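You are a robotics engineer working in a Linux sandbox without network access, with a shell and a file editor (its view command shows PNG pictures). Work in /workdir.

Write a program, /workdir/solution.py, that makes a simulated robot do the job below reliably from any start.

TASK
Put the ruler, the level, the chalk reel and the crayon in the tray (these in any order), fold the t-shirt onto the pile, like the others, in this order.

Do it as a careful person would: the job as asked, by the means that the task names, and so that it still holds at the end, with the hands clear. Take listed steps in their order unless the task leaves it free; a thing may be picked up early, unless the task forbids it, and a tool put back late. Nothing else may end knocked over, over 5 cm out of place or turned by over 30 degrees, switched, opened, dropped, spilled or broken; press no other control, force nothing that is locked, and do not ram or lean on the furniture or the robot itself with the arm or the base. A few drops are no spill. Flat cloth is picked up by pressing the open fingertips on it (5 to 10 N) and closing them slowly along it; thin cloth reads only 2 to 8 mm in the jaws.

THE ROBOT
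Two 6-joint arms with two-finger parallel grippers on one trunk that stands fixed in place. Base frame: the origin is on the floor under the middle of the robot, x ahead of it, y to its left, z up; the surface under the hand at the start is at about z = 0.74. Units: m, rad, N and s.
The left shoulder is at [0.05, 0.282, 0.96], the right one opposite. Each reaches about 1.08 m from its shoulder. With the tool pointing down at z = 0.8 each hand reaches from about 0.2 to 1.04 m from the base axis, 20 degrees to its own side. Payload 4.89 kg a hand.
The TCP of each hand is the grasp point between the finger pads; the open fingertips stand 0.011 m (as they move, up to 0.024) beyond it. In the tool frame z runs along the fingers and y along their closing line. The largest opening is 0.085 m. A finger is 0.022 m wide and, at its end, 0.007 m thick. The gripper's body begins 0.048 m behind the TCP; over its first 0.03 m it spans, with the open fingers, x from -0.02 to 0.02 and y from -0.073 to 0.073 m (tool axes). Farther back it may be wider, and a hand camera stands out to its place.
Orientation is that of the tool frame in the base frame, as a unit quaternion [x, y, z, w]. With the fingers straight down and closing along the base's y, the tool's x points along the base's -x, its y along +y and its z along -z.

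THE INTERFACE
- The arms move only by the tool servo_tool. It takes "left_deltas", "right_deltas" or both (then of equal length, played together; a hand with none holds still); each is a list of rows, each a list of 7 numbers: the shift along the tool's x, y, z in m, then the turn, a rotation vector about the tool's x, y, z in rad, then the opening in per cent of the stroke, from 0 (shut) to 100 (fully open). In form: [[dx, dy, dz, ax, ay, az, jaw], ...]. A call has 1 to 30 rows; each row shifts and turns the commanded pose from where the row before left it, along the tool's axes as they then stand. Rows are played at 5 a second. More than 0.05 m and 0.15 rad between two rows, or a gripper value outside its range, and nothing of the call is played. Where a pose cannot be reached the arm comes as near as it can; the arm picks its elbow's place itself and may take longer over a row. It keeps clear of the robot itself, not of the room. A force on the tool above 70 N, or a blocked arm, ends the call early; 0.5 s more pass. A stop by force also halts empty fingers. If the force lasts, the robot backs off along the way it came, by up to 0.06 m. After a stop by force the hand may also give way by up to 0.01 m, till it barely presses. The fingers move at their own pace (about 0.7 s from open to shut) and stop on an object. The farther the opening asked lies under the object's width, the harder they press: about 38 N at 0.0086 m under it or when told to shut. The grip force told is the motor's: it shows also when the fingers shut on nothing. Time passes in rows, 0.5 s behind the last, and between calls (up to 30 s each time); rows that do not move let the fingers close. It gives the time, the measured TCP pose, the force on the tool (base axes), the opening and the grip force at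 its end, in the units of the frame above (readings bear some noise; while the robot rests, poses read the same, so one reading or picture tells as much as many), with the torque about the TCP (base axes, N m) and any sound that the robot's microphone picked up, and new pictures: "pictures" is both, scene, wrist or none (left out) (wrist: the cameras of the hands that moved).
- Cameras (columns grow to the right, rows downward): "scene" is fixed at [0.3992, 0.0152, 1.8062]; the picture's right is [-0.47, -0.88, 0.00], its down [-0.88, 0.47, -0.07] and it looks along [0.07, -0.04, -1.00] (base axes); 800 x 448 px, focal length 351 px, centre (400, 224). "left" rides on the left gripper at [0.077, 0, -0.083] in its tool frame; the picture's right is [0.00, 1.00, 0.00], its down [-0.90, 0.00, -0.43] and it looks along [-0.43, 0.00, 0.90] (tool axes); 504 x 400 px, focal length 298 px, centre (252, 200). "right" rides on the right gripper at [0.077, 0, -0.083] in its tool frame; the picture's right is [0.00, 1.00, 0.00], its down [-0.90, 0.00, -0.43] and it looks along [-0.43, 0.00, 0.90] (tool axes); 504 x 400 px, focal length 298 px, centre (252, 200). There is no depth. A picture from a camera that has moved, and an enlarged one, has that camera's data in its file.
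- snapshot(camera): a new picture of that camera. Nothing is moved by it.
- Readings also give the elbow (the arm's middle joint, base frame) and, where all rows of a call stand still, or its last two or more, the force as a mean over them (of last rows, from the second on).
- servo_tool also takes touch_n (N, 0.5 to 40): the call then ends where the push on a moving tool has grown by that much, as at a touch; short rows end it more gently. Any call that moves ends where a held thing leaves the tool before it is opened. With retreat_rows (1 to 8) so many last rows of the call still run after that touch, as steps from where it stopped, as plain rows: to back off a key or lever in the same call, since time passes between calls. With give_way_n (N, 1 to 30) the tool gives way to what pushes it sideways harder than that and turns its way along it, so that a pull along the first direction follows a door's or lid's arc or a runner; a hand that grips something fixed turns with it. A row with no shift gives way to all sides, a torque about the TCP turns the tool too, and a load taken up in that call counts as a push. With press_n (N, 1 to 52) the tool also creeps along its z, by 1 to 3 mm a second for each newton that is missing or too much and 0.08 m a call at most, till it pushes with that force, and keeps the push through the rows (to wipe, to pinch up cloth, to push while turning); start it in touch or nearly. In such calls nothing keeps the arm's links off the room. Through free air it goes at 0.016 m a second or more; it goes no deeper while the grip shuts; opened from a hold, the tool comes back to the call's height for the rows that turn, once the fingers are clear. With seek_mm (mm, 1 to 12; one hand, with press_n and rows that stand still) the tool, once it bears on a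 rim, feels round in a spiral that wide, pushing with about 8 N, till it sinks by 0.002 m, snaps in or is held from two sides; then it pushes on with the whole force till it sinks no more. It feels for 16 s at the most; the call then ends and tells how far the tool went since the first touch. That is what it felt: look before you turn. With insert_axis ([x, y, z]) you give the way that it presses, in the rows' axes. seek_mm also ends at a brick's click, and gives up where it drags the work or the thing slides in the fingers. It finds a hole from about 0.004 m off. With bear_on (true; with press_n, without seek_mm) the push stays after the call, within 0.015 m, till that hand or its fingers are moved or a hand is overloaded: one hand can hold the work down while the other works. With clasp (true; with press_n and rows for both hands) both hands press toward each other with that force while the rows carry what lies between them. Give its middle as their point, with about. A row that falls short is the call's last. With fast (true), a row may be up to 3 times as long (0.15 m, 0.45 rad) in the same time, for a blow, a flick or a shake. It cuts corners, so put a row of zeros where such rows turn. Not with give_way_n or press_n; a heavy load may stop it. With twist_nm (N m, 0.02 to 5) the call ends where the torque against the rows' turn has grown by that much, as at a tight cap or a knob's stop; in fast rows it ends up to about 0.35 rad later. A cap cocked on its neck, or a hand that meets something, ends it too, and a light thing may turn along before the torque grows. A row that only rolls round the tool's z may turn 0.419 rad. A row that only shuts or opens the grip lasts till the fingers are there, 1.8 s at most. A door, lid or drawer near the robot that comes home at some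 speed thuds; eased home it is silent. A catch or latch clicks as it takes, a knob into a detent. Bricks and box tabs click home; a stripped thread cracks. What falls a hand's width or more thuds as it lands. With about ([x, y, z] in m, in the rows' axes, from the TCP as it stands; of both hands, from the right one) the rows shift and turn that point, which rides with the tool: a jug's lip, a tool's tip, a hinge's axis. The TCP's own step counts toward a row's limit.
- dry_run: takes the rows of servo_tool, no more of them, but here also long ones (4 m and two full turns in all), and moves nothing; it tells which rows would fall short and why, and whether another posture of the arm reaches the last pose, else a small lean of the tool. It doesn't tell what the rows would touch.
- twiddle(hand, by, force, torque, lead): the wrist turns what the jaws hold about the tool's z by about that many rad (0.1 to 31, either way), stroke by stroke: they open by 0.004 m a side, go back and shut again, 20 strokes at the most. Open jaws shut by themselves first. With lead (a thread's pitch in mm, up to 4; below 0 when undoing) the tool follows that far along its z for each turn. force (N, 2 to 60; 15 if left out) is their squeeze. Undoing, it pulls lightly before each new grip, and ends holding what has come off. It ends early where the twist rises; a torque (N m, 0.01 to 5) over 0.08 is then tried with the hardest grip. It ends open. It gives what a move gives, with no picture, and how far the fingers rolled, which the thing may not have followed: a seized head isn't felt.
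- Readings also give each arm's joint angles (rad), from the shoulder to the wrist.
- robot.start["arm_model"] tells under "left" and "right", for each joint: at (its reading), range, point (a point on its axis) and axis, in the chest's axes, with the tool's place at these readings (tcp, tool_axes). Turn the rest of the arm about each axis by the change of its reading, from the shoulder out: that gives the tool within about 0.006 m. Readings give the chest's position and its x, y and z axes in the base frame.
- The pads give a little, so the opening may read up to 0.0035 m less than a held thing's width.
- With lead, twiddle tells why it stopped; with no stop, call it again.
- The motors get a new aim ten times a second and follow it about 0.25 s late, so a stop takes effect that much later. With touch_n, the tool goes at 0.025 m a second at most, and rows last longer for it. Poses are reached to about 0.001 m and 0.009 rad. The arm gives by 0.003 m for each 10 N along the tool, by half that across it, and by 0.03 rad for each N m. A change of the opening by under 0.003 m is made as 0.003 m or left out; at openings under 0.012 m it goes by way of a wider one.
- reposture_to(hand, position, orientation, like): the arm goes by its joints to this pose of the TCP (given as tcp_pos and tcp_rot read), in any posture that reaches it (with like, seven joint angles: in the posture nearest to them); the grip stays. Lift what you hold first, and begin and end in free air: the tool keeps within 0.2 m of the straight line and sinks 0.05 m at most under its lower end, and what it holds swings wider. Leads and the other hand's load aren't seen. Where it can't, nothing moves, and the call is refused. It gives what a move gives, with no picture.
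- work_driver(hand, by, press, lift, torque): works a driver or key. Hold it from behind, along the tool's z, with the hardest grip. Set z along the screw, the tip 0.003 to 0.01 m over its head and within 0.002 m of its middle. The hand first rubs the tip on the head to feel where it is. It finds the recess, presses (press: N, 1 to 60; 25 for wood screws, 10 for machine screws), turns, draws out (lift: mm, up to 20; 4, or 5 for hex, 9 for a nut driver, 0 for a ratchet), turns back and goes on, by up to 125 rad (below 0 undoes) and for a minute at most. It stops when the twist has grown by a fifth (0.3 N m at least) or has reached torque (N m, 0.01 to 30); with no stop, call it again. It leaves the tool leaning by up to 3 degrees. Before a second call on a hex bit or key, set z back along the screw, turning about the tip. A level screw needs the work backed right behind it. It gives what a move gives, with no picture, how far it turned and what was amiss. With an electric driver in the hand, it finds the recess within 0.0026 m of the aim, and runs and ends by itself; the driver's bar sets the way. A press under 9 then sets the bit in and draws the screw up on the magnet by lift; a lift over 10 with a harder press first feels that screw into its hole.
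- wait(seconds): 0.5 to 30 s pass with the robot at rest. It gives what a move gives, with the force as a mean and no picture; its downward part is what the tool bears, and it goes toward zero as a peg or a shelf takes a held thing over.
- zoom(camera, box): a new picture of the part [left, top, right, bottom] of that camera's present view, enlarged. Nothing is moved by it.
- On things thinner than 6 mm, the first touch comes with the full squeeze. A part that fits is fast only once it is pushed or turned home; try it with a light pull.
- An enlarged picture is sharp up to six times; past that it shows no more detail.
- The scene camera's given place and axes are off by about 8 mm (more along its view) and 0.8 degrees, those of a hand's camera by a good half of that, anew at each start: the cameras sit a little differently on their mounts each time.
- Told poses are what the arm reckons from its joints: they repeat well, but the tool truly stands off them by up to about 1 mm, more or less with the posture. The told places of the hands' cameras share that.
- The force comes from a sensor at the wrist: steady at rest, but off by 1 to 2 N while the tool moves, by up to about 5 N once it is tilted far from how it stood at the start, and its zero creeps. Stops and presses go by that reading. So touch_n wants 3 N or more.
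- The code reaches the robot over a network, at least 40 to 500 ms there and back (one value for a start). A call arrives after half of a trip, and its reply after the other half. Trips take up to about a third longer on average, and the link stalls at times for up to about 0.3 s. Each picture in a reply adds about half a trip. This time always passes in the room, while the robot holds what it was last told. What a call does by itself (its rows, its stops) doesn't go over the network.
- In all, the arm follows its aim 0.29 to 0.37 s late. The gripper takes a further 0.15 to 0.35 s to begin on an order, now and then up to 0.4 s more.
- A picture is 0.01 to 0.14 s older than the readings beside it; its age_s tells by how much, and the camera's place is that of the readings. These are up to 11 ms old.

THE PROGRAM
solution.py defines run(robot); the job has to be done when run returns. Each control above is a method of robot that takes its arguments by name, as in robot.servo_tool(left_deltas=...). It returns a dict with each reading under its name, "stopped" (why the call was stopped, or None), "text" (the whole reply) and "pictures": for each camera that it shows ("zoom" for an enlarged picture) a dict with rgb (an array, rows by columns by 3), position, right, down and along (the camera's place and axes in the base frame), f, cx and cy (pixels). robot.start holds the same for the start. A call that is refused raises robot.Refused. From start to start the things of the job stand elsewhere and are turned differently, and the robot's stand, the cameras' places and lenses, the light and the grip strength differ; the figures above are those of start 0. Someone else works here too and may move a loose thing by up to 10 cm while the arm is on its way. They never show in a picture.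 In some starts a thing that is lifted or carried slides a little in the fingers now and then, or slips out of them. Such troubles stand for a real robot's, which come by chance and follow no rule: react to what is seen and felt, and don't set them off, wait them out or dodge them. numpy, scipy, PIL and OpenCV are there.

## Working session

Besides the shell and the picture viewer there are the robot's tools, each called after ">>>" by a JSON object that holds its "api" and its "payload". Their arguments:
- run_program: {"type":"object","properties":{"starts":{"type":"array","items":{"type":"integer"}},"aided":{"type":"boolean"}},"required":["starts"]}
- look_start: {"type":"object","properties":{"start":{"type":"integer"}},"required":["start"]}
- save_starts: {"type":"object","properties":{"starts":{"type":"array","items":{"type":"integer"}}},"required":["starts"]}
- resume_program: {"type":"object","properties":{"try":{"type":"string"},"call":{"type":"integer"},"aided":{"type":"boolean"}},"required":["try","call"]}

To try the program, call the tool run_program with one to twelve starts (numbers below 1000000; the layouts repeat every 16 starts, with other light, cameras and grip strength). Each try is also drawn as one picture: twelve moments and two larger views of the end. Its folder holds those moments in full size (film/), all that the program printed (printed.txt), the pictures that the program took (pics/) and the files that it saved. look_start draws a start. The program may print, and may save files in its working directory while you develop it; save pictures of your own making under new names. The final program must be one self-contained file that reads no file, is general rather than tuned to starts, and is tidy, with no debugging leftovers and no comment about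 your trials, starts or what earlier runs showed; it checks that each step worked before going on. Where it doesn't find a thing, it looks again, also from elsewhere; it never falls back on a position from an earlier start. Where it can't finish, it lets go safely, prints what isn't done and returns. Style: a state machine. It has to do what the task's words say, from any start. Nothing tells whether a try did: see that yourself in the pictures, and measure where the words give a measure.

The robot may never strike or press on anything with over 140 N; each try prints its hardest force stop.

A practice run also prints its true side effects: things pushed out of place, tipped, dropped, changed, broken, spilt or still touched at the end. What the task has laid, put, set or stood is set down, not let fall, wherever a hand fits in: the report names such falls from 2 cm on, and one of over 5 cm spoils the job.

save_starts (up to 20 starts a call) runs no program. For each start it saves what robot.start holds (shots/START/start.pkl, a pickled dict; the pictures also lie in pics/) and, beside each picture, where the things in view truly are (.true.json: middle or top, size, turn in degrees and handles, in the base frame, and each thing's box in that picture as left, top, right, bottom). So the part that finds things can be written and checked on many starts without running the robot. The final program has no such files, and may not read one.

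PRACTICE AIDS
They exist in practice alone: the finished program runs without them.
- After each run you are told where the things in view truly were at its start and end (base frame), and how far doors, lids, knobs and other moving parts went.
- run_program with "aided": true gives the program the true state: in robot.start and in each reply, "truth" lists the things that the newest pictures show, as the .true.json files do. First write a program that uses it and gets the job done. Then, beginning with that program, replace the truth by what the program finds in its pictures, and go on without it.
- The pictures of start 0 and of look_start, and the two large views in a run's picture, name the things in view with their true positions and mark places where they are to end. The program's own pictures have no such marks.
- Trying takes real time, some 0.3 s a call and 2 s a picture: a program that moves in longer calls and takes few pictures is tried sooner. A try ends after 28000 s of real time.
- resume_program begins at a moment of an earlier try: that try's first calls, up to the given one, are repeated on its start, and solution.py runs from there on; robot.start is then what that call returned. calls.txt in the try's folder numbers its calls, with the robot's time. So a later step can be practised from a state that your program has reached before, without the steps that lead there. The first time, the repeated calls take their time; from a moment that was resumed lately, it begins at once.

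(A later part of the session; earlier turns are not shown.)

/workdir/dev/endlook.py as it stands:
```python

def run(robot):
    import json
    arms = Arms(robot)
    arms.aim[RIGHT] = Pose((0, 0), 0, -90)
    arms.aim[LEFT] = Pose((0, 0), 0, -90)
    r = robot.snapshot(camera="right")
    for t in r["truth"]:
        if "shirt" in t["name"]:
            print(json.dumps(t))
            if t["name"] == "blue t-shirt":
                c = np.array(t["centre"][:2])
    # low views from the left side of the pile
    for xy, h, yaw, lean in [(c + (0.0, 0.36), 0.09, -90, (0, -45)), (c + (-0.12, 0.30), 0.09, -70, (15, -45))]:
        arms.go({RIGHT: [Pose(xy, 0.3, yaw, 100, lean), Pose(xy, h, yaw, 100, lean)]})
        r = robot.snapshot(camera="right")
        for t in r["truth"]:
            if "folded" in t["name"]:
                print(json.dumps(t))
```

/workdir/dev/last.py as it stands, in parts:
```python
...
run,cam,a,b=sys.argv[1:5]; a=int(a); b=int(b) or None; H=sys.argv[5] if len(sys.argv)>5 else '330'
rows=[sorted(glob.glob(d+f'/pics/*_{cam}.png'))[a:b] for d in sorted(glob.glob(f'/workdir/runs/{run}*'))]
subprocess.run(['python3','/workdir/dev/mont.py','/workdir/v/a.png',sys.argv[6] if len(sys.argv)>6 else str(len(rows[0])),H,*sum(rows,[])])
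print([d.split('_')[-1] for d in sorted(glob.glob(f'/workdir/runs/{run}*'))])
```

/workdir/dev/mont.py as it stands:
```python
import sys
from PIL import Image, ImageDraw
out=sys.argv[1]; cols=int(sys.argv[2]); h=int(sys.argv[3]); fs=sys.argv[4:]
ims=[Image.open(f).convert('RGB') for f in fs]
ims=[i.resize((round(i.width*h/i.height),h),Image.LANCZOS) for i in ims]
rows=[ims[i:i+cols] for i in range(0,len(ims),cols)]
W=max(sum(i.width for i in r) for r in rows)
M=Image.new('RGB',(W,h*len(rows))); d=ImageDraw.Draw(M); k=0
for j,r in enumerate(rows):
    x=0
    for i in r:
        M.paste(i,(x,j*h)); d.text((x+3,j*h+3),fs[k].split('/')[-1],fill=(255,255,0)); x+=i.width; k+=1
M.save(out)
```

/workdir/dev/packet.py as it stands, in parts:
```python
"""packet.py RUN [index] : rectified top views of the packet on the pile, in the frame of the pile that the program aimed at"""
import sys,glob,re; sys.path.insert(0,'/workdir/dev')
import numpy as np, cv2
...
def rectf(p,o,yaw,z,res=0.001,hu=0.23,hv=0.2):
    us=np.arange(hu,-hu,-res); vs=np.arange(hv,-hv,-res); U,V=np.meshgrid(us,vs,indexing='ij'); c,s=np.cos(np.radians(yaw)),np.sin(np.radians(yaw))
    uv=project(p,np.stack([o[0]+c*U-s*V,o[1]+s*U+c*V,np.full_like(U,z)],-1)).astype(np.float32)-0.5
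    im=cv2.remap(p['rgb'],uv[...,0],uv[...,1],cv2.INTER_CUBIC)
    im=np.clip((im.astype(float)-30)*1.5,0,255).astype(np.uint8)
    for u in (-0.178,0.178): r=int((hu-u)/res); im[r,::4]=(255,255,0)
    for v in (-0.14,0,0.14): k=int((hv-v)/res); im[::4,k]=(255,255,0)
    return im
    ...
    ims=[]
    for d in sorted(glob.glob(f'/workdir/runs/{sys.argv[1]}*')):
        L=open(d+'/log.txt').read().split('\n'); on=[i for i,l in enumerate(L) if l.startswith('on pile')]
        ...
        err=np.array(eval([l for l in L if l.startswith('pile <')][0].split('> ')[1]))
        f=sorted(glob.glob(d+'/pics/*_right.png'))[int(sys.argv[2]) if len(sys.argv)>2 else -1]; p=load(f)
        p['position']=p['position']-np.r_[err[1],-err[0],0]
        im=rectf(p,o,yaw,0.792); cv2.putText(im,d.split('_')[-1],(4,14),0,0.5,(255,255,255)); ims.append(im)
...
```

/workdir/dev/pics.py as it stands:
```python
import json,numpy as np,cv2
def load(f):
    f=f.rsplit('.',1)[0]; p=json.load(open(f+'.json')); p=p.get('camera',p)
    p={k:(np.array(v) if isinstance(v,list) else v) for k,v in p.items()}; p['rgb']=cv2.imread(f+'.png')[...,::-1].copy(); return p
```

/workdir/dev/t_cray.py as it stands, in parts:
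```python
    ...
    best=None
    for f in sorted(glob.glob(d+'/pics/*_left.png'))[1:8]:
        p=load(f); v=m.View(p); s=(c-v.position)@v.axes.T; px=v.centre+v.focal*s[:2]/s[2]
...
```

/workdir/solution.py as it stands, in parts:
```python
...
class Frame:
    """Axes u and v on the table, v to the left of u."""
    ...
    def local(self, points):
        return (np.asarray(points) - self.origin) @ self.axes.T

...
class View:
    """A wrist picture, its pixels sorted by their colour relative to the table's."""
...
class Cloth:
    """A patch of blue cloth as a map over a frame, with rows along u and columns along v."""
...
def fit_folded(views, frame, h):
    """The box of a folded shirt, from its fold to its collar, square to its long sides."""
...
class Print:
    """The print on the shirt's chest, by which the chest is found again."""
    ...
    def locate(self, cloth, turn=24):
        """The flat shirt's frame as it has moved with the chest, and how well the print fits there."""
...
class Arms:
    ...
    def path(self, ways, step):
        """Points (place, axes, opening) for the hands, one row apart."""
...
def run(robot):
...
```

View /workdir/v/a.png

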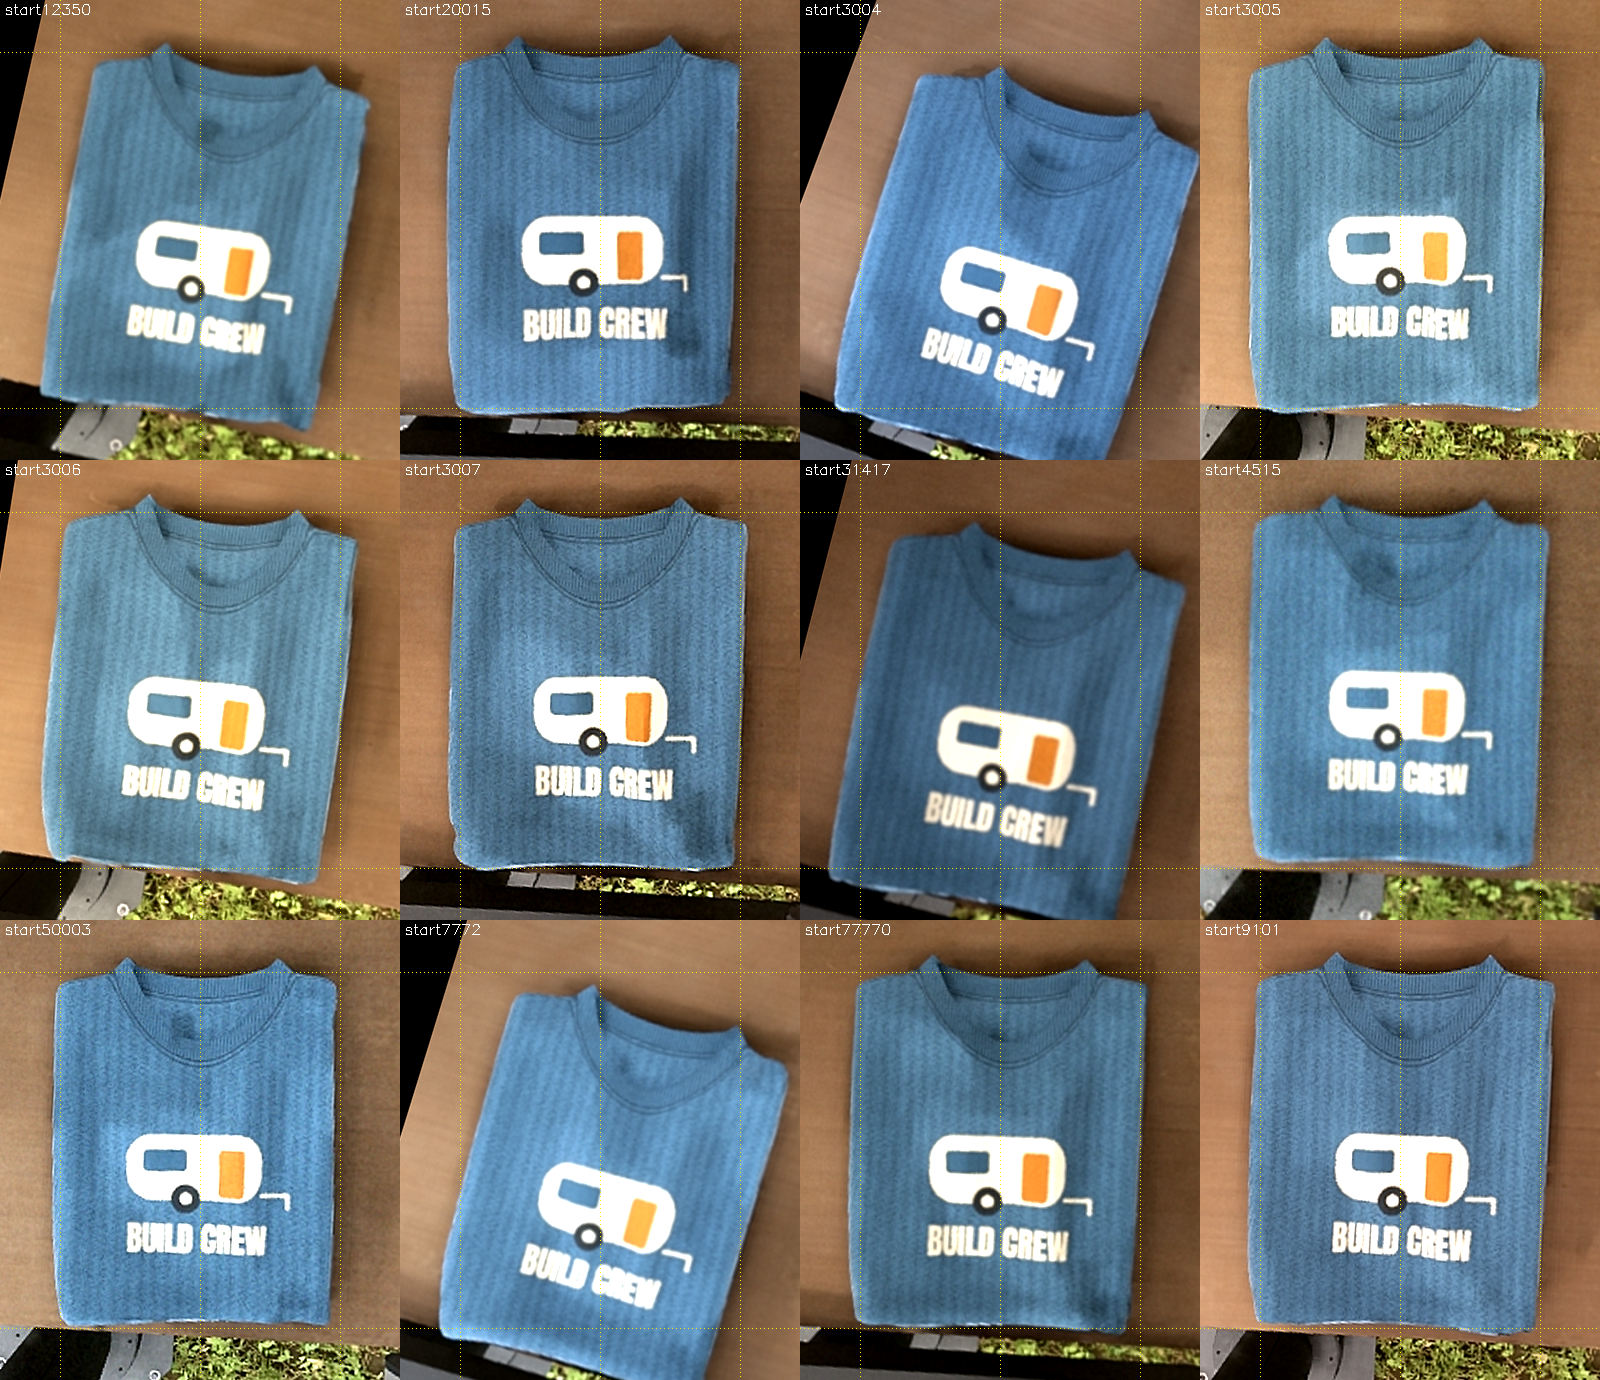

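```bash
cd /workdir && cat > dev/verdict.py <<'E'
"""verdict.py RUN : the packet on the pile against the bare pile's outline (final builds, no log)"""
import sys,glob,json; sys.path.insert(0,'/workdir/dev'); sys.path.insert(0,'/workdir')
import numpy as np, cv2
from pics import load
from packet import rectf
import solution as S
ims=[]; bare=[]
num=lambda f:int(f.split('/')[-1][:3])
for d in sorted(glob.glob(f'/workdir/runs/{sys.argv[1]}*'),key=lambda d:int(d.split('start')[-1])):
    fs=sorted(glob.glob(d+'/pics/*_right.png')); lefts=sorted(glob.glob(d+'/pics/*_left.png'))
    before=[f for f in fs if num(f)<num(lefts[-1])]
    home,a,b=load(before[-3]),load(before[-2]),load(before[-1]); bare.append(before[-2])
    vh,va,vb=S.View(home),S.View(a),S.View(b)
    hp,hc=S.fit_folded([vh],S.Frame(home['position'][:2],0),0.025)
    pr=S.Print(S.Cloth([vh],hp,0.04,(0.3,0.3),hp.origin))
    g=S.Frame(a['position'][:2],0)
    pile,fit=pr.locate(S.Cloth([va],g,0.04,(0.3,0.3),g.origin))
    pk,kc=S.fit_folded([vb],pile,0.05)
    lp,lk=hp.local(hc.points),pile.local(kc.points)
    q=lambda l:(np.percentile(l,0.1,axis=0),np.percentile(l,99.9,axis=0))
    (p0,p1),(k0,k1)=q(lp),q(lk)
    print(d.split('_')[-1].ljust(11),'fit %.2f'%fit,'pile %.3fx%.3f'%(hp.length,hp.width),'stack %.3fx%.3f'%(pk.length,pk.width),
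          'beyond pile mm: fold %+3.0f collar %+3.0f right %+3.0f left %+3.0f'%tuple(1000*np.array([p0[0]-k0[0],k1[0]-p1[0],p0[1]-k0[1],k1[1]-p1[1]])),
          'turn %+.1f'%(pk.yaw-pile.yaw))
    im=rectf(b,pile.origin,pile.yaw,0.79); cv2.putText(im,d.split('_')[-1],(4,14),0,0.5,(255,255,255)); ims.append(im)
while len(ims)%4: ims.append(0*ims[0])
cv2.imwrite(f'/workdir/v/a{sys.argv[1]}.png',np.vstack([np.hstack(ims[i:i+4]) for i in range(0,len(ims),4)])[...,::-1])
import subprocess; subprocess.run(['python3','dev/mont.py',f'v/b{sys.argv[1]}.png','4','300',*bare])
E
python3 dev/verdict.py 027; python3 dev/verdict.py 022
```

```text
start3004   fit 0.99 pile 0.359x0.282 stack 0.365x0.290 beyond pile mm: fold  +3 collar  +8 right  +1 left  +7 turn +0.6
start3005   fit 0.99 pile 0.359x0.282 stack 0.361x0.290 beyond pile mm: fold  +5 collar  +8 right  +1 left  +8 turn +1.0
start3006   fit 0.98 pile 0.357x0.280 stack 0.361x0.290 beyond pile mm: fold  -1 collar  +8 right  -1 left +11 turn +0.4
start3007   fit 0.99 pile 0.357x0.280 stack 0.363x0.288 beyond pile mm: fold  +4 collar  +7 right  -0 left  +7 turn -0.4
start4515   fit 0.99 pile 0.355x0.279 stack 0.359x0.287 beyond pile mm: fold  -6 collar  +9 right  -0 left  +9 turn +0.4
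start7772   fit 0.99 pile 0.357x0.280 stack 0.365x0.283 beyond pile mm: fold  +9 collar  +3 right  -0 left  +4 turn -0.5
start9101   fit 0.99 pile 0.361x0.282 stack 0.367x0.293 beyond pile mm: fold  -3 collar +10 right  +2 left  +7 turn +0.3
start12350  fit 0.99 pile 0.351x0.274 stack 0.355x0.276 beyond pile mm: fold +11 collar  +5 right  -7 left  +7 turn +0.4
start20015  fit 1.00 pile 0.357x0.280 stack 0.369x0.284 beyond pile mm: fold  +6 collar  +9 right  -6 left  +9 turn +0.4
start31417  fit 0.99 pile 0.361x0.284 stack 0.369x0.294 beyond pile mm: fold +11 collar  +4 right  -1 left +13 turn +0.8
start50003  fit 0.99 pile 0.353x0.276 stack 0.357x0.278 beyond pile mm: fold  -1 collar  +9 right  -5 left  +5 turn +1.0
start77770  fit 0.99 pile 0.357x0.282 stack 0.363x0.287 beyond pile mm: fold  +1 collar  +6 right  -1 left  +7 turn -0.3
start2000   fit 0.99 pile 0.357x0.279 stack 0.369x0.291 beyond pile mm: fold +21 collar  +8 right  +2 left  +9 turn +1.1
start2001   fit 0.99 pile 0.361x0.283 stack 0.367x0.295 beyond pile mm: fold +11 collar  +4 right  -4 left +15 turn +0.7
start2002   fit 0.99 pile 0.365x0.287 stack 0.369x0.298 beyond pile mm: fold  -3 collar  +9 right  -1 left +13 turn -1.4
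start2003   fit 0.99 pile 0.349x0.274 stack 0.349x0.283 beyond pile mm: fold  +1 collar  +3 right  +1 left +10 turn +0.7
start2004   fit 0.99 pile 0.361x0.284 stack 0.367x0.296 beyond pile mm: fold +11 collar  +5 right  +5 left +10 turn +1.0
start2005   fit 0.99 pile 0.353x0.277 stack 0.359x0.286 beyond pile mm: fold +13 collar  +4 right  -3 left  +8 turn +0.2
start2006   fit 0.99 pile 0.361x0.284 stack 0.371x0.290 beyond pile mm: fold +13 collar  +3 right  +2 left  +6 turn +0.5
start2007   fit 0.99 pile 0.357x0.280 stack 0.358x0.284 beyond pile mm: fold  +3 collar  +4 right  -3 left  +5 turn -0.6
start2008   fit 0.99 pile 0.357x0.279 stack 0.361x0.289 beyond pile mm: fold  -3 collar  +7 right  -1 left +11 turn -0.4
start2009   fit 0.99 pile 0.359x0.282 stack 0.367x0.292 beyond pile mm: fold +20 collar  -0 right  -1 left  +9 turn +0.6
start2010   fit 1.00 pile 0.355x0.279 stack 0.361x0.285 beyond pile mm: fold  +0 collar  +9 right  +1 left  +7 turn +0.7
start2011   fit 0.99 pile 0.357x0.280 stack 0.365x0.290 beyond pile mm: fold  +6 collar  +7 right  +0 left  +9 turn -0.5
```

View /workdir/v/b027.png

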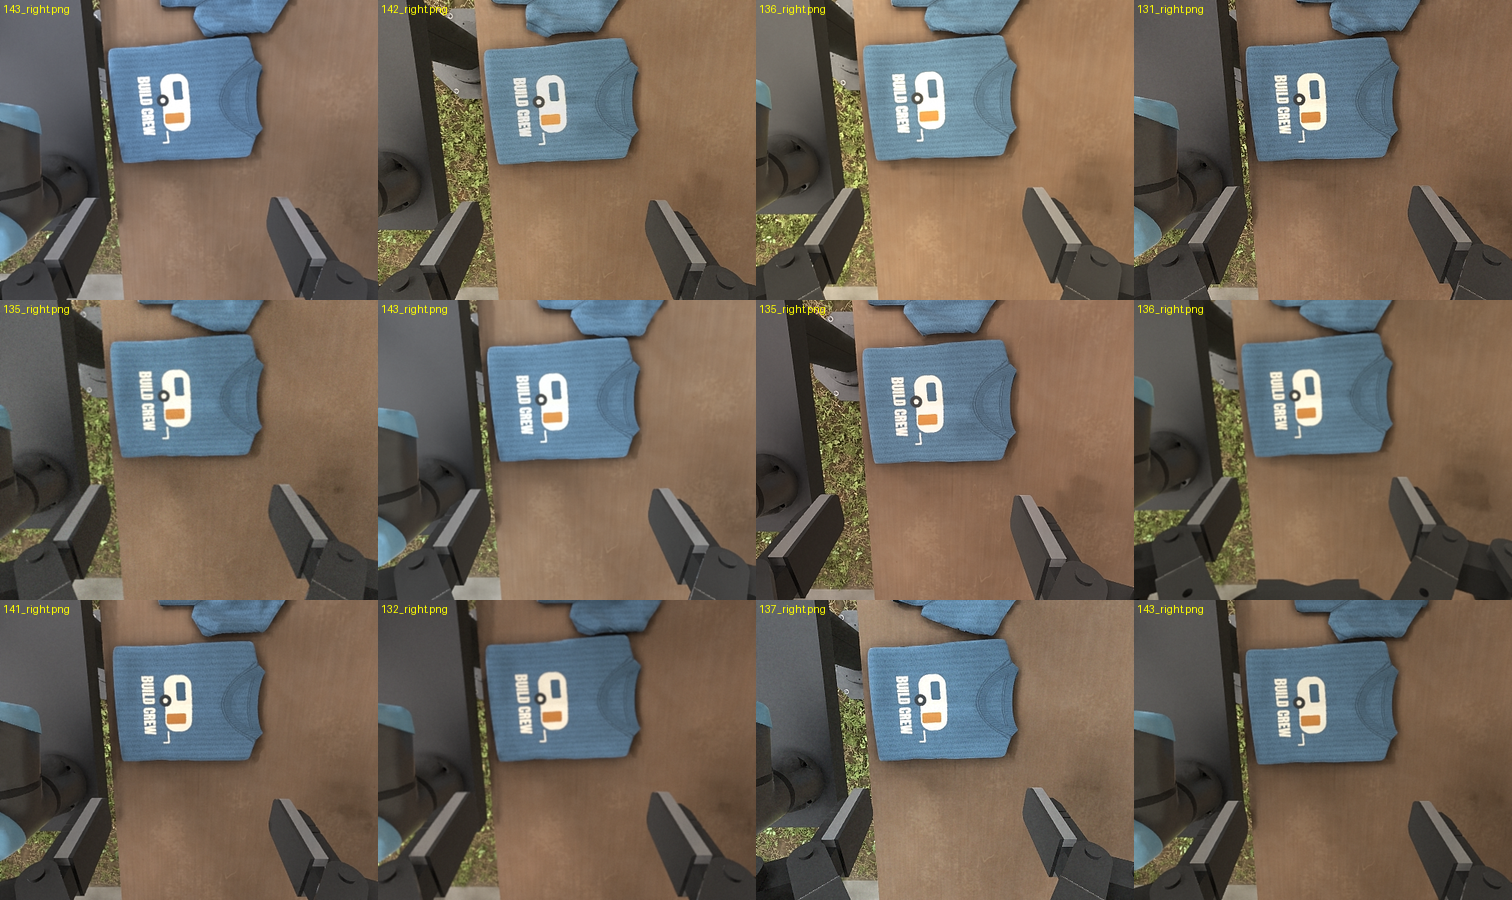

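View /workdir/v/a027.png

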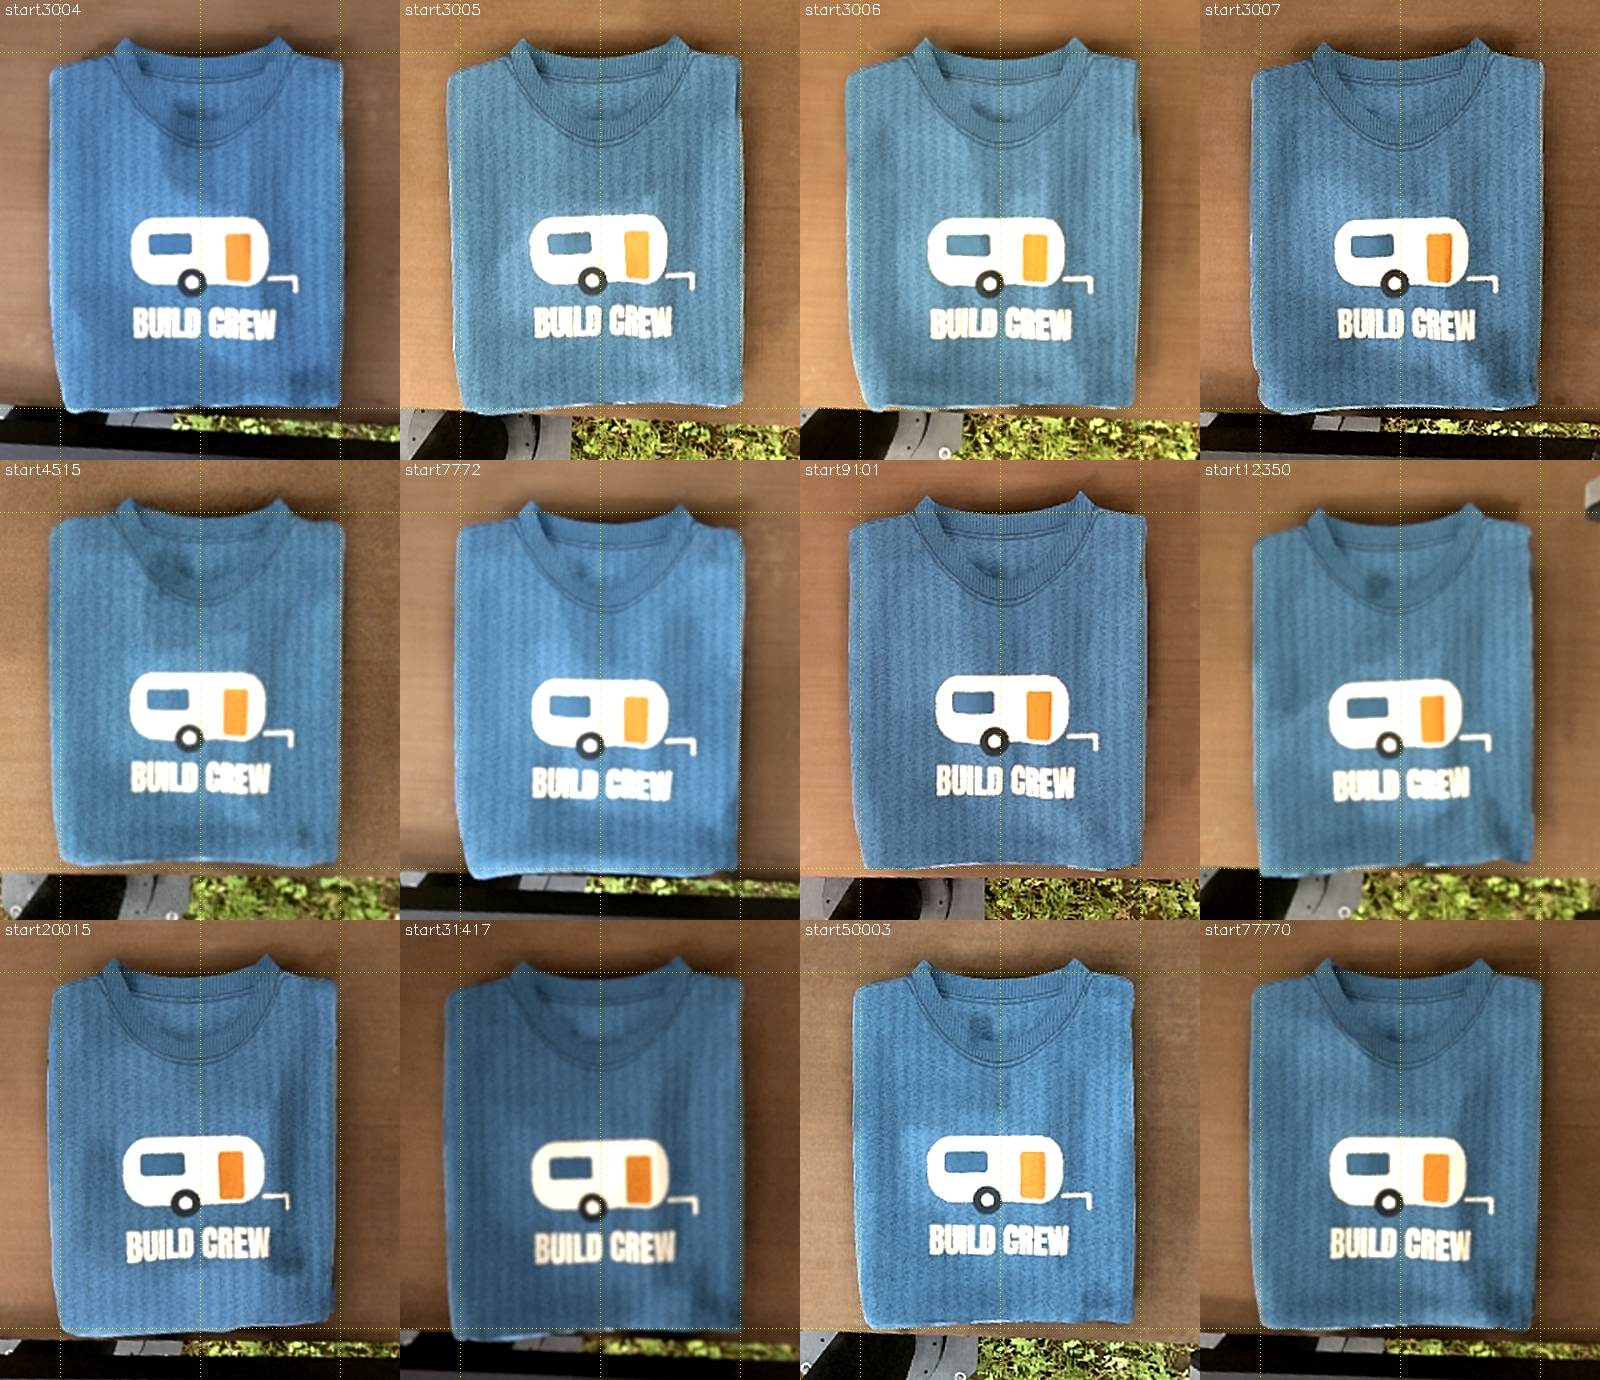

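```bash
cd /workdir && python3 - <<'E'
import glob,subprocess
ends=[];trays=[]
for run in ('022','027'):
  for d in sorted(glob.glob(f'runs/{run}_*'),key=lambda d:int(d.split('start')[-1])):
    L=[l.split()[-1] for l in open(d+'/calls.txt')]
    pics=[f.split('_')[-1][0].upper() for f in sorted(glob.glob(d+'/pics/*.png')) if not f.split('/')[-1].startswith('000')]
    out=[];n=0;w=0;k=0
    for c in L:
        if c=='snapshot': out.append(f"{n}{'w'*w}{pics[k] if k<len(pics) else '?'}");n=0;w=0;k+=1
        elif c=='wait': w+=1
        else: n+=1
    print(d.split('start')[-1].ljust(6),' '.join(out))
    if run=='027':
        ends.append(sorted(glob.glob(d+'/pics/*_right.png'))[-1]); trays.append(sorted(glob.glob(d+'/pics/*_left.png'))[-1])
subprocess.run(['python3','dev/mont.py','v/b.png','6','210',*ends,*trays])
E
```

```text
2000   1L 1L 1L 1L 8L 1L 8L 1L 8L 1L 8L 1R 1R 1R 1R 1R 1R 1R 0R 1L 1L 7L 1R 1R 1R 1R 11L 1R 7R 11R 1L 9L 1R 7R
2001   1L 1L 1L 1L 1L 8L 1L 8L 1L 8L 1L 8L 1R 1R 1R 1R 1R 1R 1R 0R 1L 1L 7L 1R 1R 1R 1R 11L 1R 7R 11R 1L 9L 1R 7R
2002   1L 1L 1L 1L 1L 1L 1L 1L 8L 1L 8L 1L 8L 1L 8L 1R 1R 1R 1R 1R 1R 1R 0R 1L 1L 7L 1R 1R 1R 1R 11L 1R 7R 11R 1L 10L 1R 7R
2003   1L 1L 1L 1L 8L 1L 8L 1L 8L 1L 8L 1R 1R 1R 1R 1R 1R 1R 0R 1L 1L 7L 1R 1R 1R 1R 11L 1R 7R 11R 1L 9L 1R 7R
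2004   1L 1L 1L 1L 8L 1L 8L 1L 8L 1L 8L 1R 1R 1R 1R 1R 1R 1R 0R 1L 1L 7L 1R 1R 1R 1R 11L 1R 7R 11R 1L 9L 1R 7R
2005   1L 1L 1L 1L 8L 1L 8L 1L 8L 1L 8L 1R 1R 1R 1R 1R 1R 1R 0R 1L 1L 7L 1R 1R 1R 1R 11L 1R 7R 11R 1L 10L 1R 7R
2006   1L 1L 1L 1L 1L 8L 1L 8L 1L 1L 1L 1L 8L 1L 8L 1R 1R 1R 1R 1R 1R 1R 0R 1L 1L 7L 1R 1R 1R 1R 11L 1R 7R 11R 1L 9L 1R 7R
2007   1L 1L 1L 1L 1L 8L 1L 8L 1L 8L 1L 8L 1R 1R 1R 1R 1R 1R 1R 0R 1L 1L 7L 1R 1R 1R 1R 11L 1R 7R 11R 1L 9L 1R 7R
2008   1L 1L 1L 1L 1L 8L 1L 8L 1L 8L 1L 8L 1R 1R 1R 1R 1R 1R 1R 0R 1L 1L 7L 1R 1R 1R 1R 11L 1R 7R 11R 1L 9L 1R 7R
2009   1L 1L 1L 1L 8L 1L 8L 1L 1L 1L 1L 8L 1L 8L 1R 1R 1R 1R 1R 0R 1L 1L 7L 1R 1R 11L 1R 7R 11R 1L 10L 1R 7R
2010   1L 1L 1L 1L 1L 8L 1L 8L 1L 1L 1L 1L 8L 1L 8L 1R 1R 1R 1R 1R 0R 1L 1L 7L 1R 1R 11L 1R 7R 11R 1L 10L 1R 7R
2011   1L 1L 1L 1L 1L 1L 1L 1L 1L 8L 1L 8L 1L 8L 1L 8L 1R 1R 1R 1R 1R 1R 1R 1R 0R 1L 1L 7L 1R 1R 1R 1R 11L 1R 7R 11R 1L 9L 1R 7R
3004   1L 1L 1L 1L 1L 8L 1L 8L 1L 1L 1L 1L 8L 1L 8L 1R 1R 1R 1R 1R 1R 1R 0R 1L 1L 7L 1R 1R 1R 1R 11L 1R 7R 11R 1L 9L 1R 7R
3005   1L 1L 1L 1L 8L 1L 8L 1L 8L 1L 1L 1L 8L 1R 1R 1R 1R 1R 1R 1R 0R 1L 1L 7L 1R 1R 1R 1R 11L 1R 7R 11R 1L 9L 1R 7R
3006   1L 1L 1L 1L 1L 8L 1L 8L 1L 8L 1L 8L 1R 1R 1R 1R 1R 1R 1R 0R 1L 1L 7L 1R 1R 1R 1R 11L 1R 7R 11R 1L 10L 1R 7R
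3007   1L 1L 1L 1L 1L 1L 8L 1L 8L 1L 8L 1L 8L 1R 1R 1R 1R 1R 0R 1L 1L 7L 1R 1R 11L 1R 7R 11R 1L 10L 1R 7R
4515   1L 1L 1L 1L 8L 1L 8L 1L 8L 1L 8L 1R 1R 1R 1R 1R 1R 1R 0R 1L 1L 7L 1R 1R 1R 1R 11L 1R 7R 11R 1L 9L 1R 7R
7772   1L 1L 1L 1L 1L 8L 1L 8L 1L 1L 1L 1L 8L 1L 8L 1R 1R 1R 1R 1R 1R 1R 0R 1L 1L 7L 1R 1R 1R 1R 11L 1R 7R 11R 1L 9L 1R 7R
9101   1L 1L 1L 1L 8L 1L 8L 1L 8L 1L 8L 1R 1R 1R 1R 1R 1R 1R 0R 1L 1L 7L 1R 1R 1R 1R 11L 1R 7R 11R 1L 9L 1R 7R
12350  1L 1L 1L 1L 1L 8L 1L 8L 1L 8L 1L 8L 1R 1R 1R 1R 1R 1R 1R 0R 1L 1L 7L 1R 1R 1R 1R 11L 1R 7R 11R 1L 10L 1R 7R
20015  1L 1L 1L 1L 1L 1L 8L 1L 8L 1L 8L 1L 8L 1R 1R 1R 1R 1R 1R 1R 0R 1L 1L 7L 1R 1R 1R 1R 11L 1R 7R 11R 1L 10L 1R 7R
31417  1L 1L 1L 1L 8L 1L 8L 1L 1L 1L 1L 8L 1L 8L 1R 1R 1R 1R 1R 0R 1L 1L 7L 1R 1R 11L 1R 7R 11R 1L 10L 1R 7R
50003  1L 1L 1L 1L 8L 1L 8L 1L 8L 1L 8L 1R 1R 1R 1R 1R 1R 1R 0R 1L 1L 7L 1R 1R 1R 1R 11L 1R 7R 11R 1L 9L 1R 7R
77770  1L 1L 1L 1L 1L 8L 1L 8L 1L 1L 1L 1L 8L 1L 8L 1R 1R 1R 1R 1R 1R 1R 0R 1L 1L 7L 1R 1R 1R 1R 11L 1R 7R 11R 1L 10L 1R 7R
```

View /workdir/v/b.png

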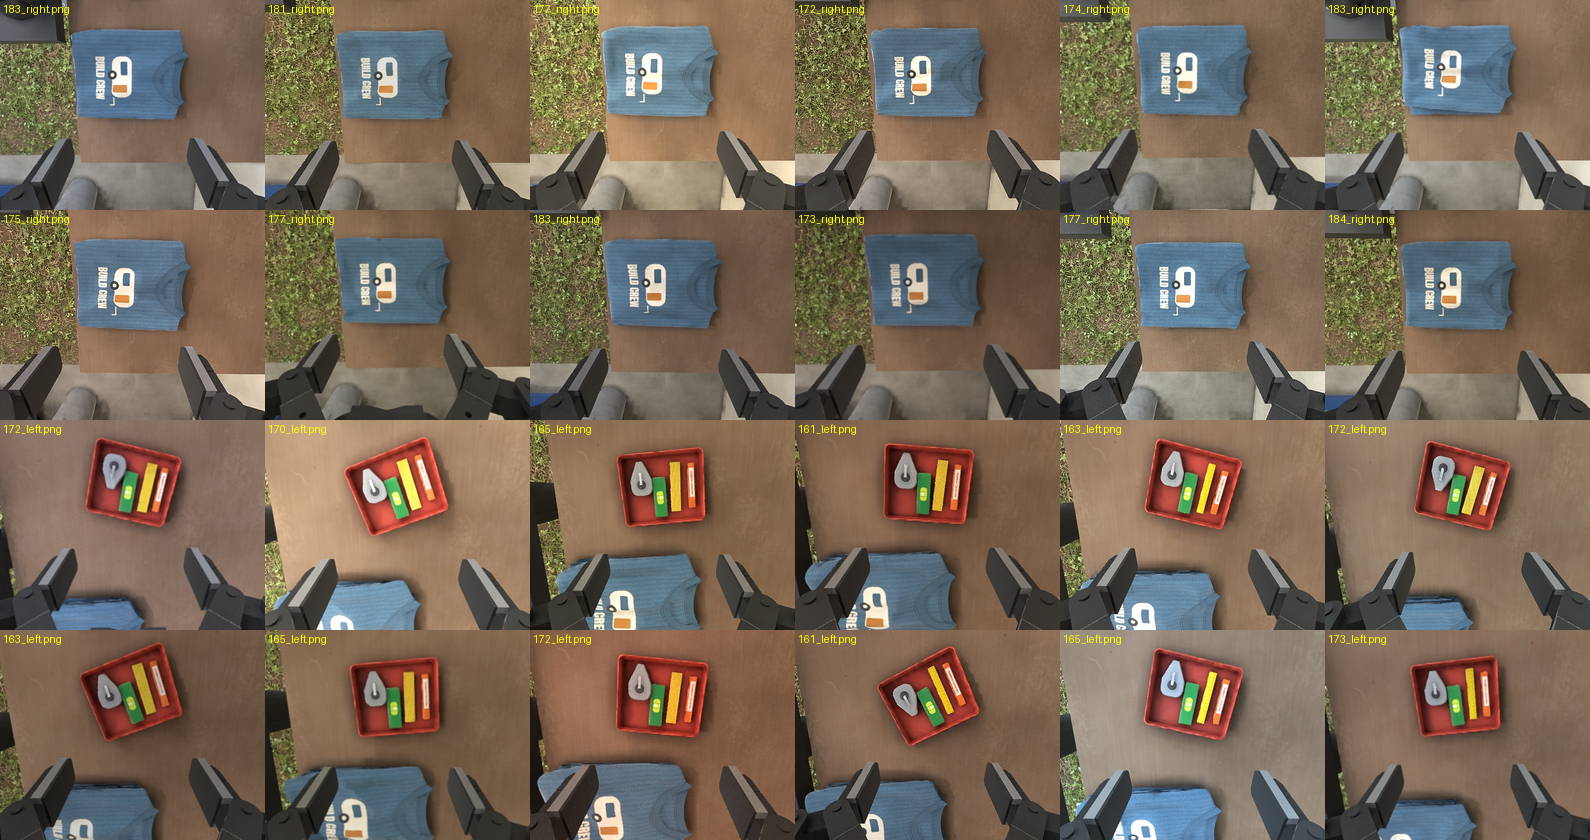

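```bash
cd /workdir && cat > dev/endcmp.py <<'E'
import sys,glob; sys.path.insert(0,'/workdir/dev'); sys.path.insert(0,'/workdir')
import numpy as np, cv2, importlib.util
from pics import load
from packet import rectf
sp=importlib.util.spec_from_file_location('S','/workdir/old/solution_final_022.py'); S=importlib.util.module_from_spec(sp); sp.loader.exec_module(S)
ims=[]
for run in sys.argv[1:]:
  for d in sorted(glob.glob(f'/workdir/runs/{run}*'),key=lambda d:int(d.split('start')[-1])):
    e=load(sorted(glob.glob(d+'/pics/*_right.png'))[-1])
    b,c=S.fit_folded([S.View(e)],S.Frame(e['position'][:2],0),0.05)
    im=rectf(e,b.origin,b.yaw,0.79,res=0.0015 if len(sys.argv)>2 else 0.001); cv2.putText(im,d.split('_')[-1],(4,14),0,0.5,(255,255,255)); ims.append(im)
n=6 if len(sys.argv)>2 else 4
while len(ims)%n: ims.append(0*ims[0])
cv2.imwrite('/workdir/v/a.png',np.vstack([np.hstack(ims[i:i+n]) for i in range(0,len(ims),n)])[...,::-1])
E
python3 dev/endcmp.py 022 027; cat old/solution_final_022.py dev/endlook.py > solution.py
```

```text
(no output)
```

View /workdir/v/a.png

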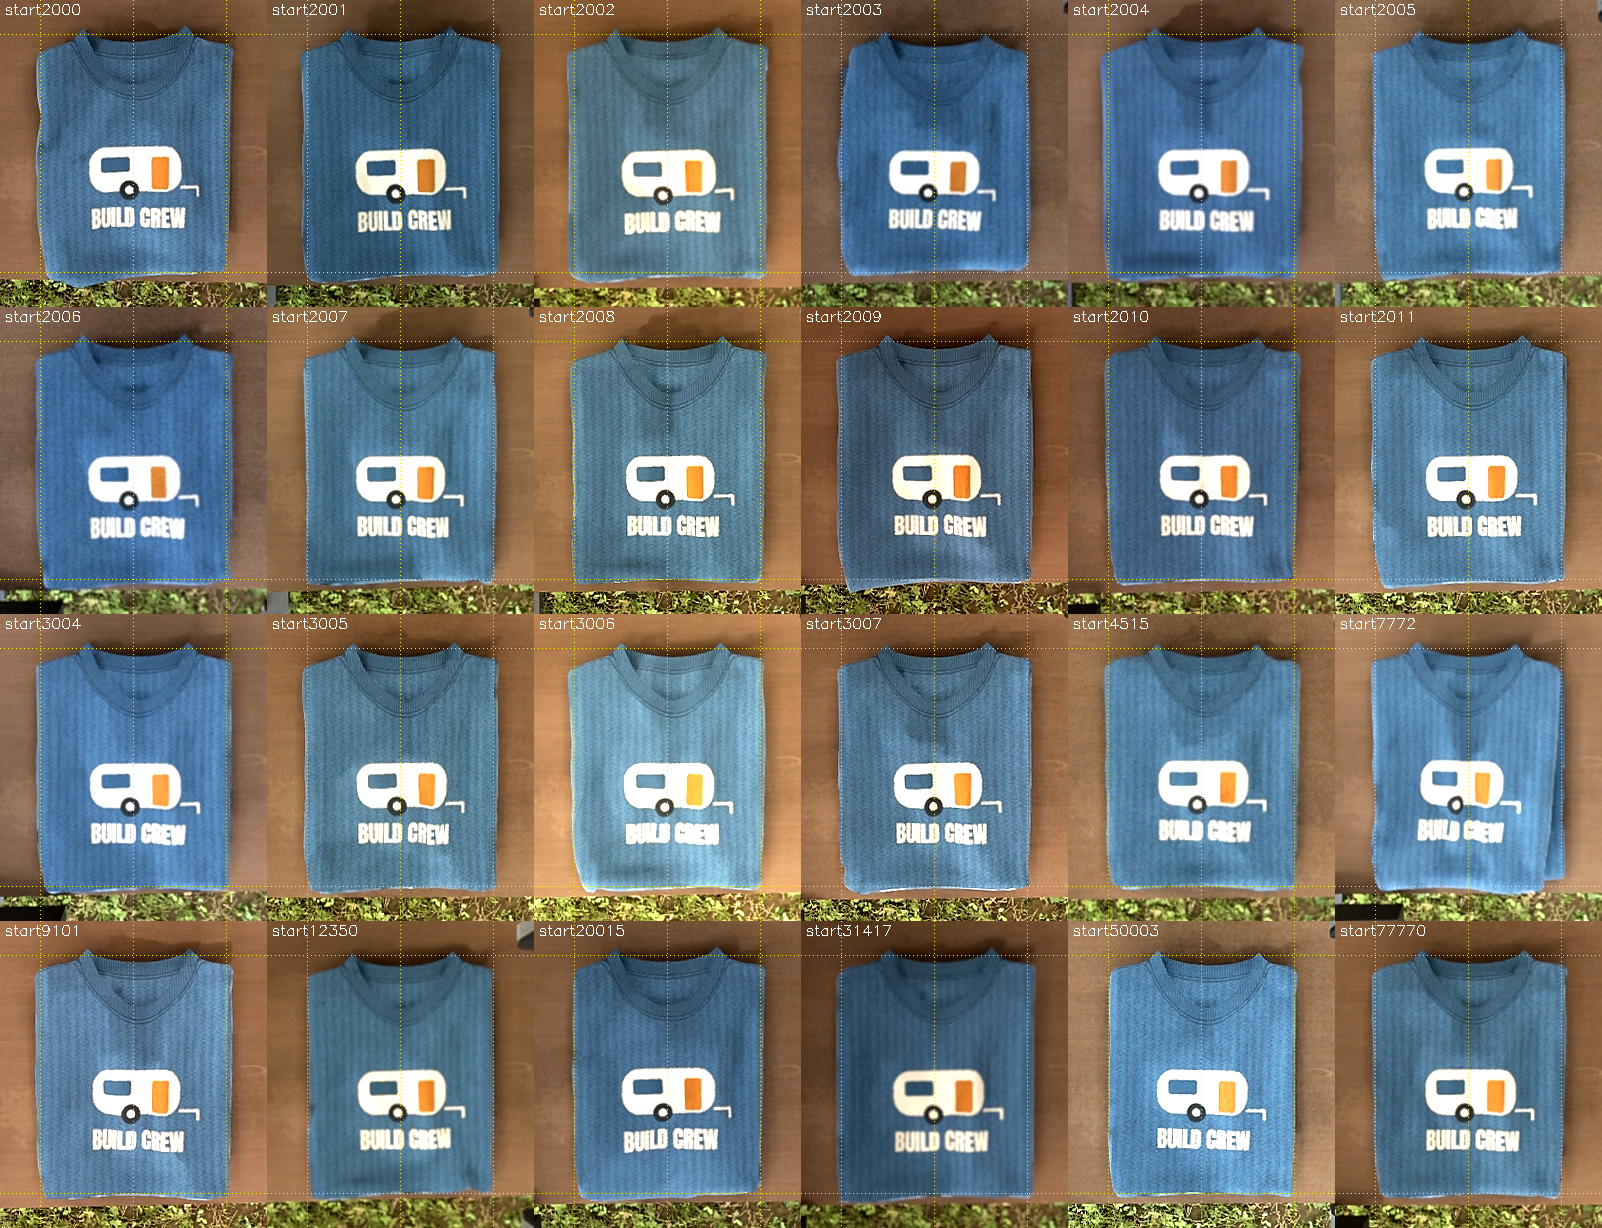

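>>> {"api": "resume_program", "payload": {"try": "027_start7772", "call": 149, "aided": true}}

```text
start 7772: the program ran to its end; ended at 345 s after 5 calls; force stops 0; side effects: none; picture: runs/028_start7772/film.png
truly, at the start (base frame, m): ruler middle [0.265, 0.253, 0.748], turned 83.0 degrees; tray top [0.535, 0.246, 0.744], turned 76.0 degrees; level middle [0.36, 0.356, 0.749], turned 93.0 degrees; chalk reel middle [0.346, 0.25, 0.755], turned -171.0 degrees; crayon middle [0.306, 0.151, 0.748], turned -13.0 degrees; blue t-shirt middle [0.585, -0.219, 0.742], its own corners (two of the hem, then the upper outer ends) [[0.205, 0.01, 0.742], [0.231, -0.487, 0.742], [0.786, -0.571, 0.741], [0.748, 0.152, 0.742]], the middle of its top edge [0.898, -0.203, 0.742], 100% lying open; tray middle [0.535, 0.246, 0.76], turned -104.0 degrees
truly, at the end (base frame, m): ruler middle [0.568, 0.239, 0.752], turned 74.0 degrees; tray top [0.538, 0.246, 0.744], turned 76.0 degrees; level middle [0.525, 0.229, 0.753], turned 78.0 degrees; chalk reel middle [0.492, 0.28, 0.759], turned 76.0 degrees; crayon middle [0.607, 0.231, 0.752], turned -104.0 degrees; blue t-shirt middle [0.371, -0.651, 0.791], its own corners (two of the hem, then the upper outer ends) [[0.518, -0.618, 0.781], [0.505, -0.692, 0.781], [0.436, -0.623, 0.8], [0.419, -0.706, 0.78]], the middle of its top edge [0.555, -0.657, 0.781], 28% lying open; folded blue t-shirt middle [0.389, -0.669, 0.769], turned -89.0 degrees; folded blue t-shirt middle [0.405, -0.667, 0.749], turned -90.0 degrees; tray middle [0.538, 0.246, 0.76], turned -104.0 degrees
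{"name": "blue t-shirt", "centre": [0.371, -0.651, 0.791], "corners": [[0.204, -0.761, 0.803], [0.533, -0.794, 0.794], [0.542, -0.514, 0.786], [0.21, -0.527, 0.796]], "top_z": 0.817, "own_corners": [[0.518, -0.618, 0.781], [0.505, -0.692, 0.781], [0.436, -0.623, 0.8], [0.419, -0.706, 0.78]], "lies_open": 0.28, "neck": [0.555, -0.657, 0.781]}
{"name": "folded blue t-shirt", "centre": [0.389, -0.669, 0.769], "size": [0.286, 0.372, 0.02], "yaw": -89.0, "tilt": 0, "foot_top_z": [0.76, 0.779]}
{"name": "folded blue t-shirt", "centre": [0.405, -0.667, 0.749], "size": [0.286, 0.372, 0.02], "yaw": -90.0, "tilt": 0, "foot_top_z": [0.736, 0.762]}
{"name": "folded blue t-shirt", "centre": [0.389, -0.669, 0.769], "size": [0.286, 0.372, 0.02], "yaw": -89.0, "tilt": 0, "foot_top_z": [0.76, 0.779]}
{"name": "folded blue t-shirt", "centre": [0.405, -0.667, 0.749], "size": [0.286, 0.372, 0.02], "yaw": -90.0, "tilt": 0, "foot_top_z": [0.736, 0.762]}
```

```bash
cd /workdir && cp old/solution_final_022.py solution.py && python3 - <<'E'
import sys,glob; sys.path.insert(0,'/workdir/dev'); sys.path.insert(0,'/workdir')
import numpy as np, cv2
from pics import load
from packet import rectf
import solution as S
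ims=[]
for f in sorted(glob.glob('runs/027_start7772/pics/*_right.png'))[-3:]:
    e=load(f); b,c=S.fit_folded([S.View(e)],S.Frame(e['position'][:2],0),0.05)
    im=rectf(e,b.origin,b.yaw,0.79); cv2.putText(im,f.split('/')[-1],(4,14),0,0.5,(255,255,255)); ims.append(im); print(f,b.origin,b.yaw)
cv2.imwrite('v/a.png',np.hstack(ims)[...,::-1])
E
tail -n 32 runs/027_start7772/calls.txt; ls runs/027_start7772/film; python3 dev/mont.py v/b.png 2 500 $(ls runs/028_start7772/pics/*_right.png | tail -2)
```

```text
runs/027_start7772/pics/158_right.png [ 0.38260506 -0.21114463] 1.6216651253624348
runs/027_start7772/pics/174_right.png [ 0.38240185 -0.2109606 ] 1.8373255804875854
runs/027_start7772/pics/183_right.png [ 0.3859     -0.65602369] -0.06433677173022827
118 254.7 s servo_tool
119 255.9 s servo_tool
120 259.0 s servo_tool
121 261.7 s servo_tool
122 264.9 s servo_tool
123 268.5 s servo_tool
124 270.0 s servo_tool
125 271.4 s servo_tool
126 276.1 s servo_tool
127 276.3 s snapshot
128 280.8 s servo_tool
129 281.0 s snapshot
130 283.5 s servo_tool
131 285.8 s servo_tool
132 287.4 s servo_tool
133 294.3 s servo_tool
134 301.2 s servo_tool
135 307.8 s servo_tool
136 309.2 s servo_tool
137 310.7 s servo_tool
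138 312.6 s servo_tool
139 312.8 s snapshot
140 316.5 s servo_tool
141 316.8 s snapshot
142 320.4 s servo_tool
143 324.2 s servo_tool
144 325.8 s servo_tool
145 330.5 s servo_tool
146 331.8 s servo_tool
147 333.4 s servo_tool
148 336.2 s servo_tool
149 336.4 s snapshot
00_0s.png
01_24s.png
02_44s.png
03_69s.png
04_91s.png
05_111s.png
06_134s.png
07_163s.png
08_193s.png
09_245s.png
10_294s.png
11_337s.png
```

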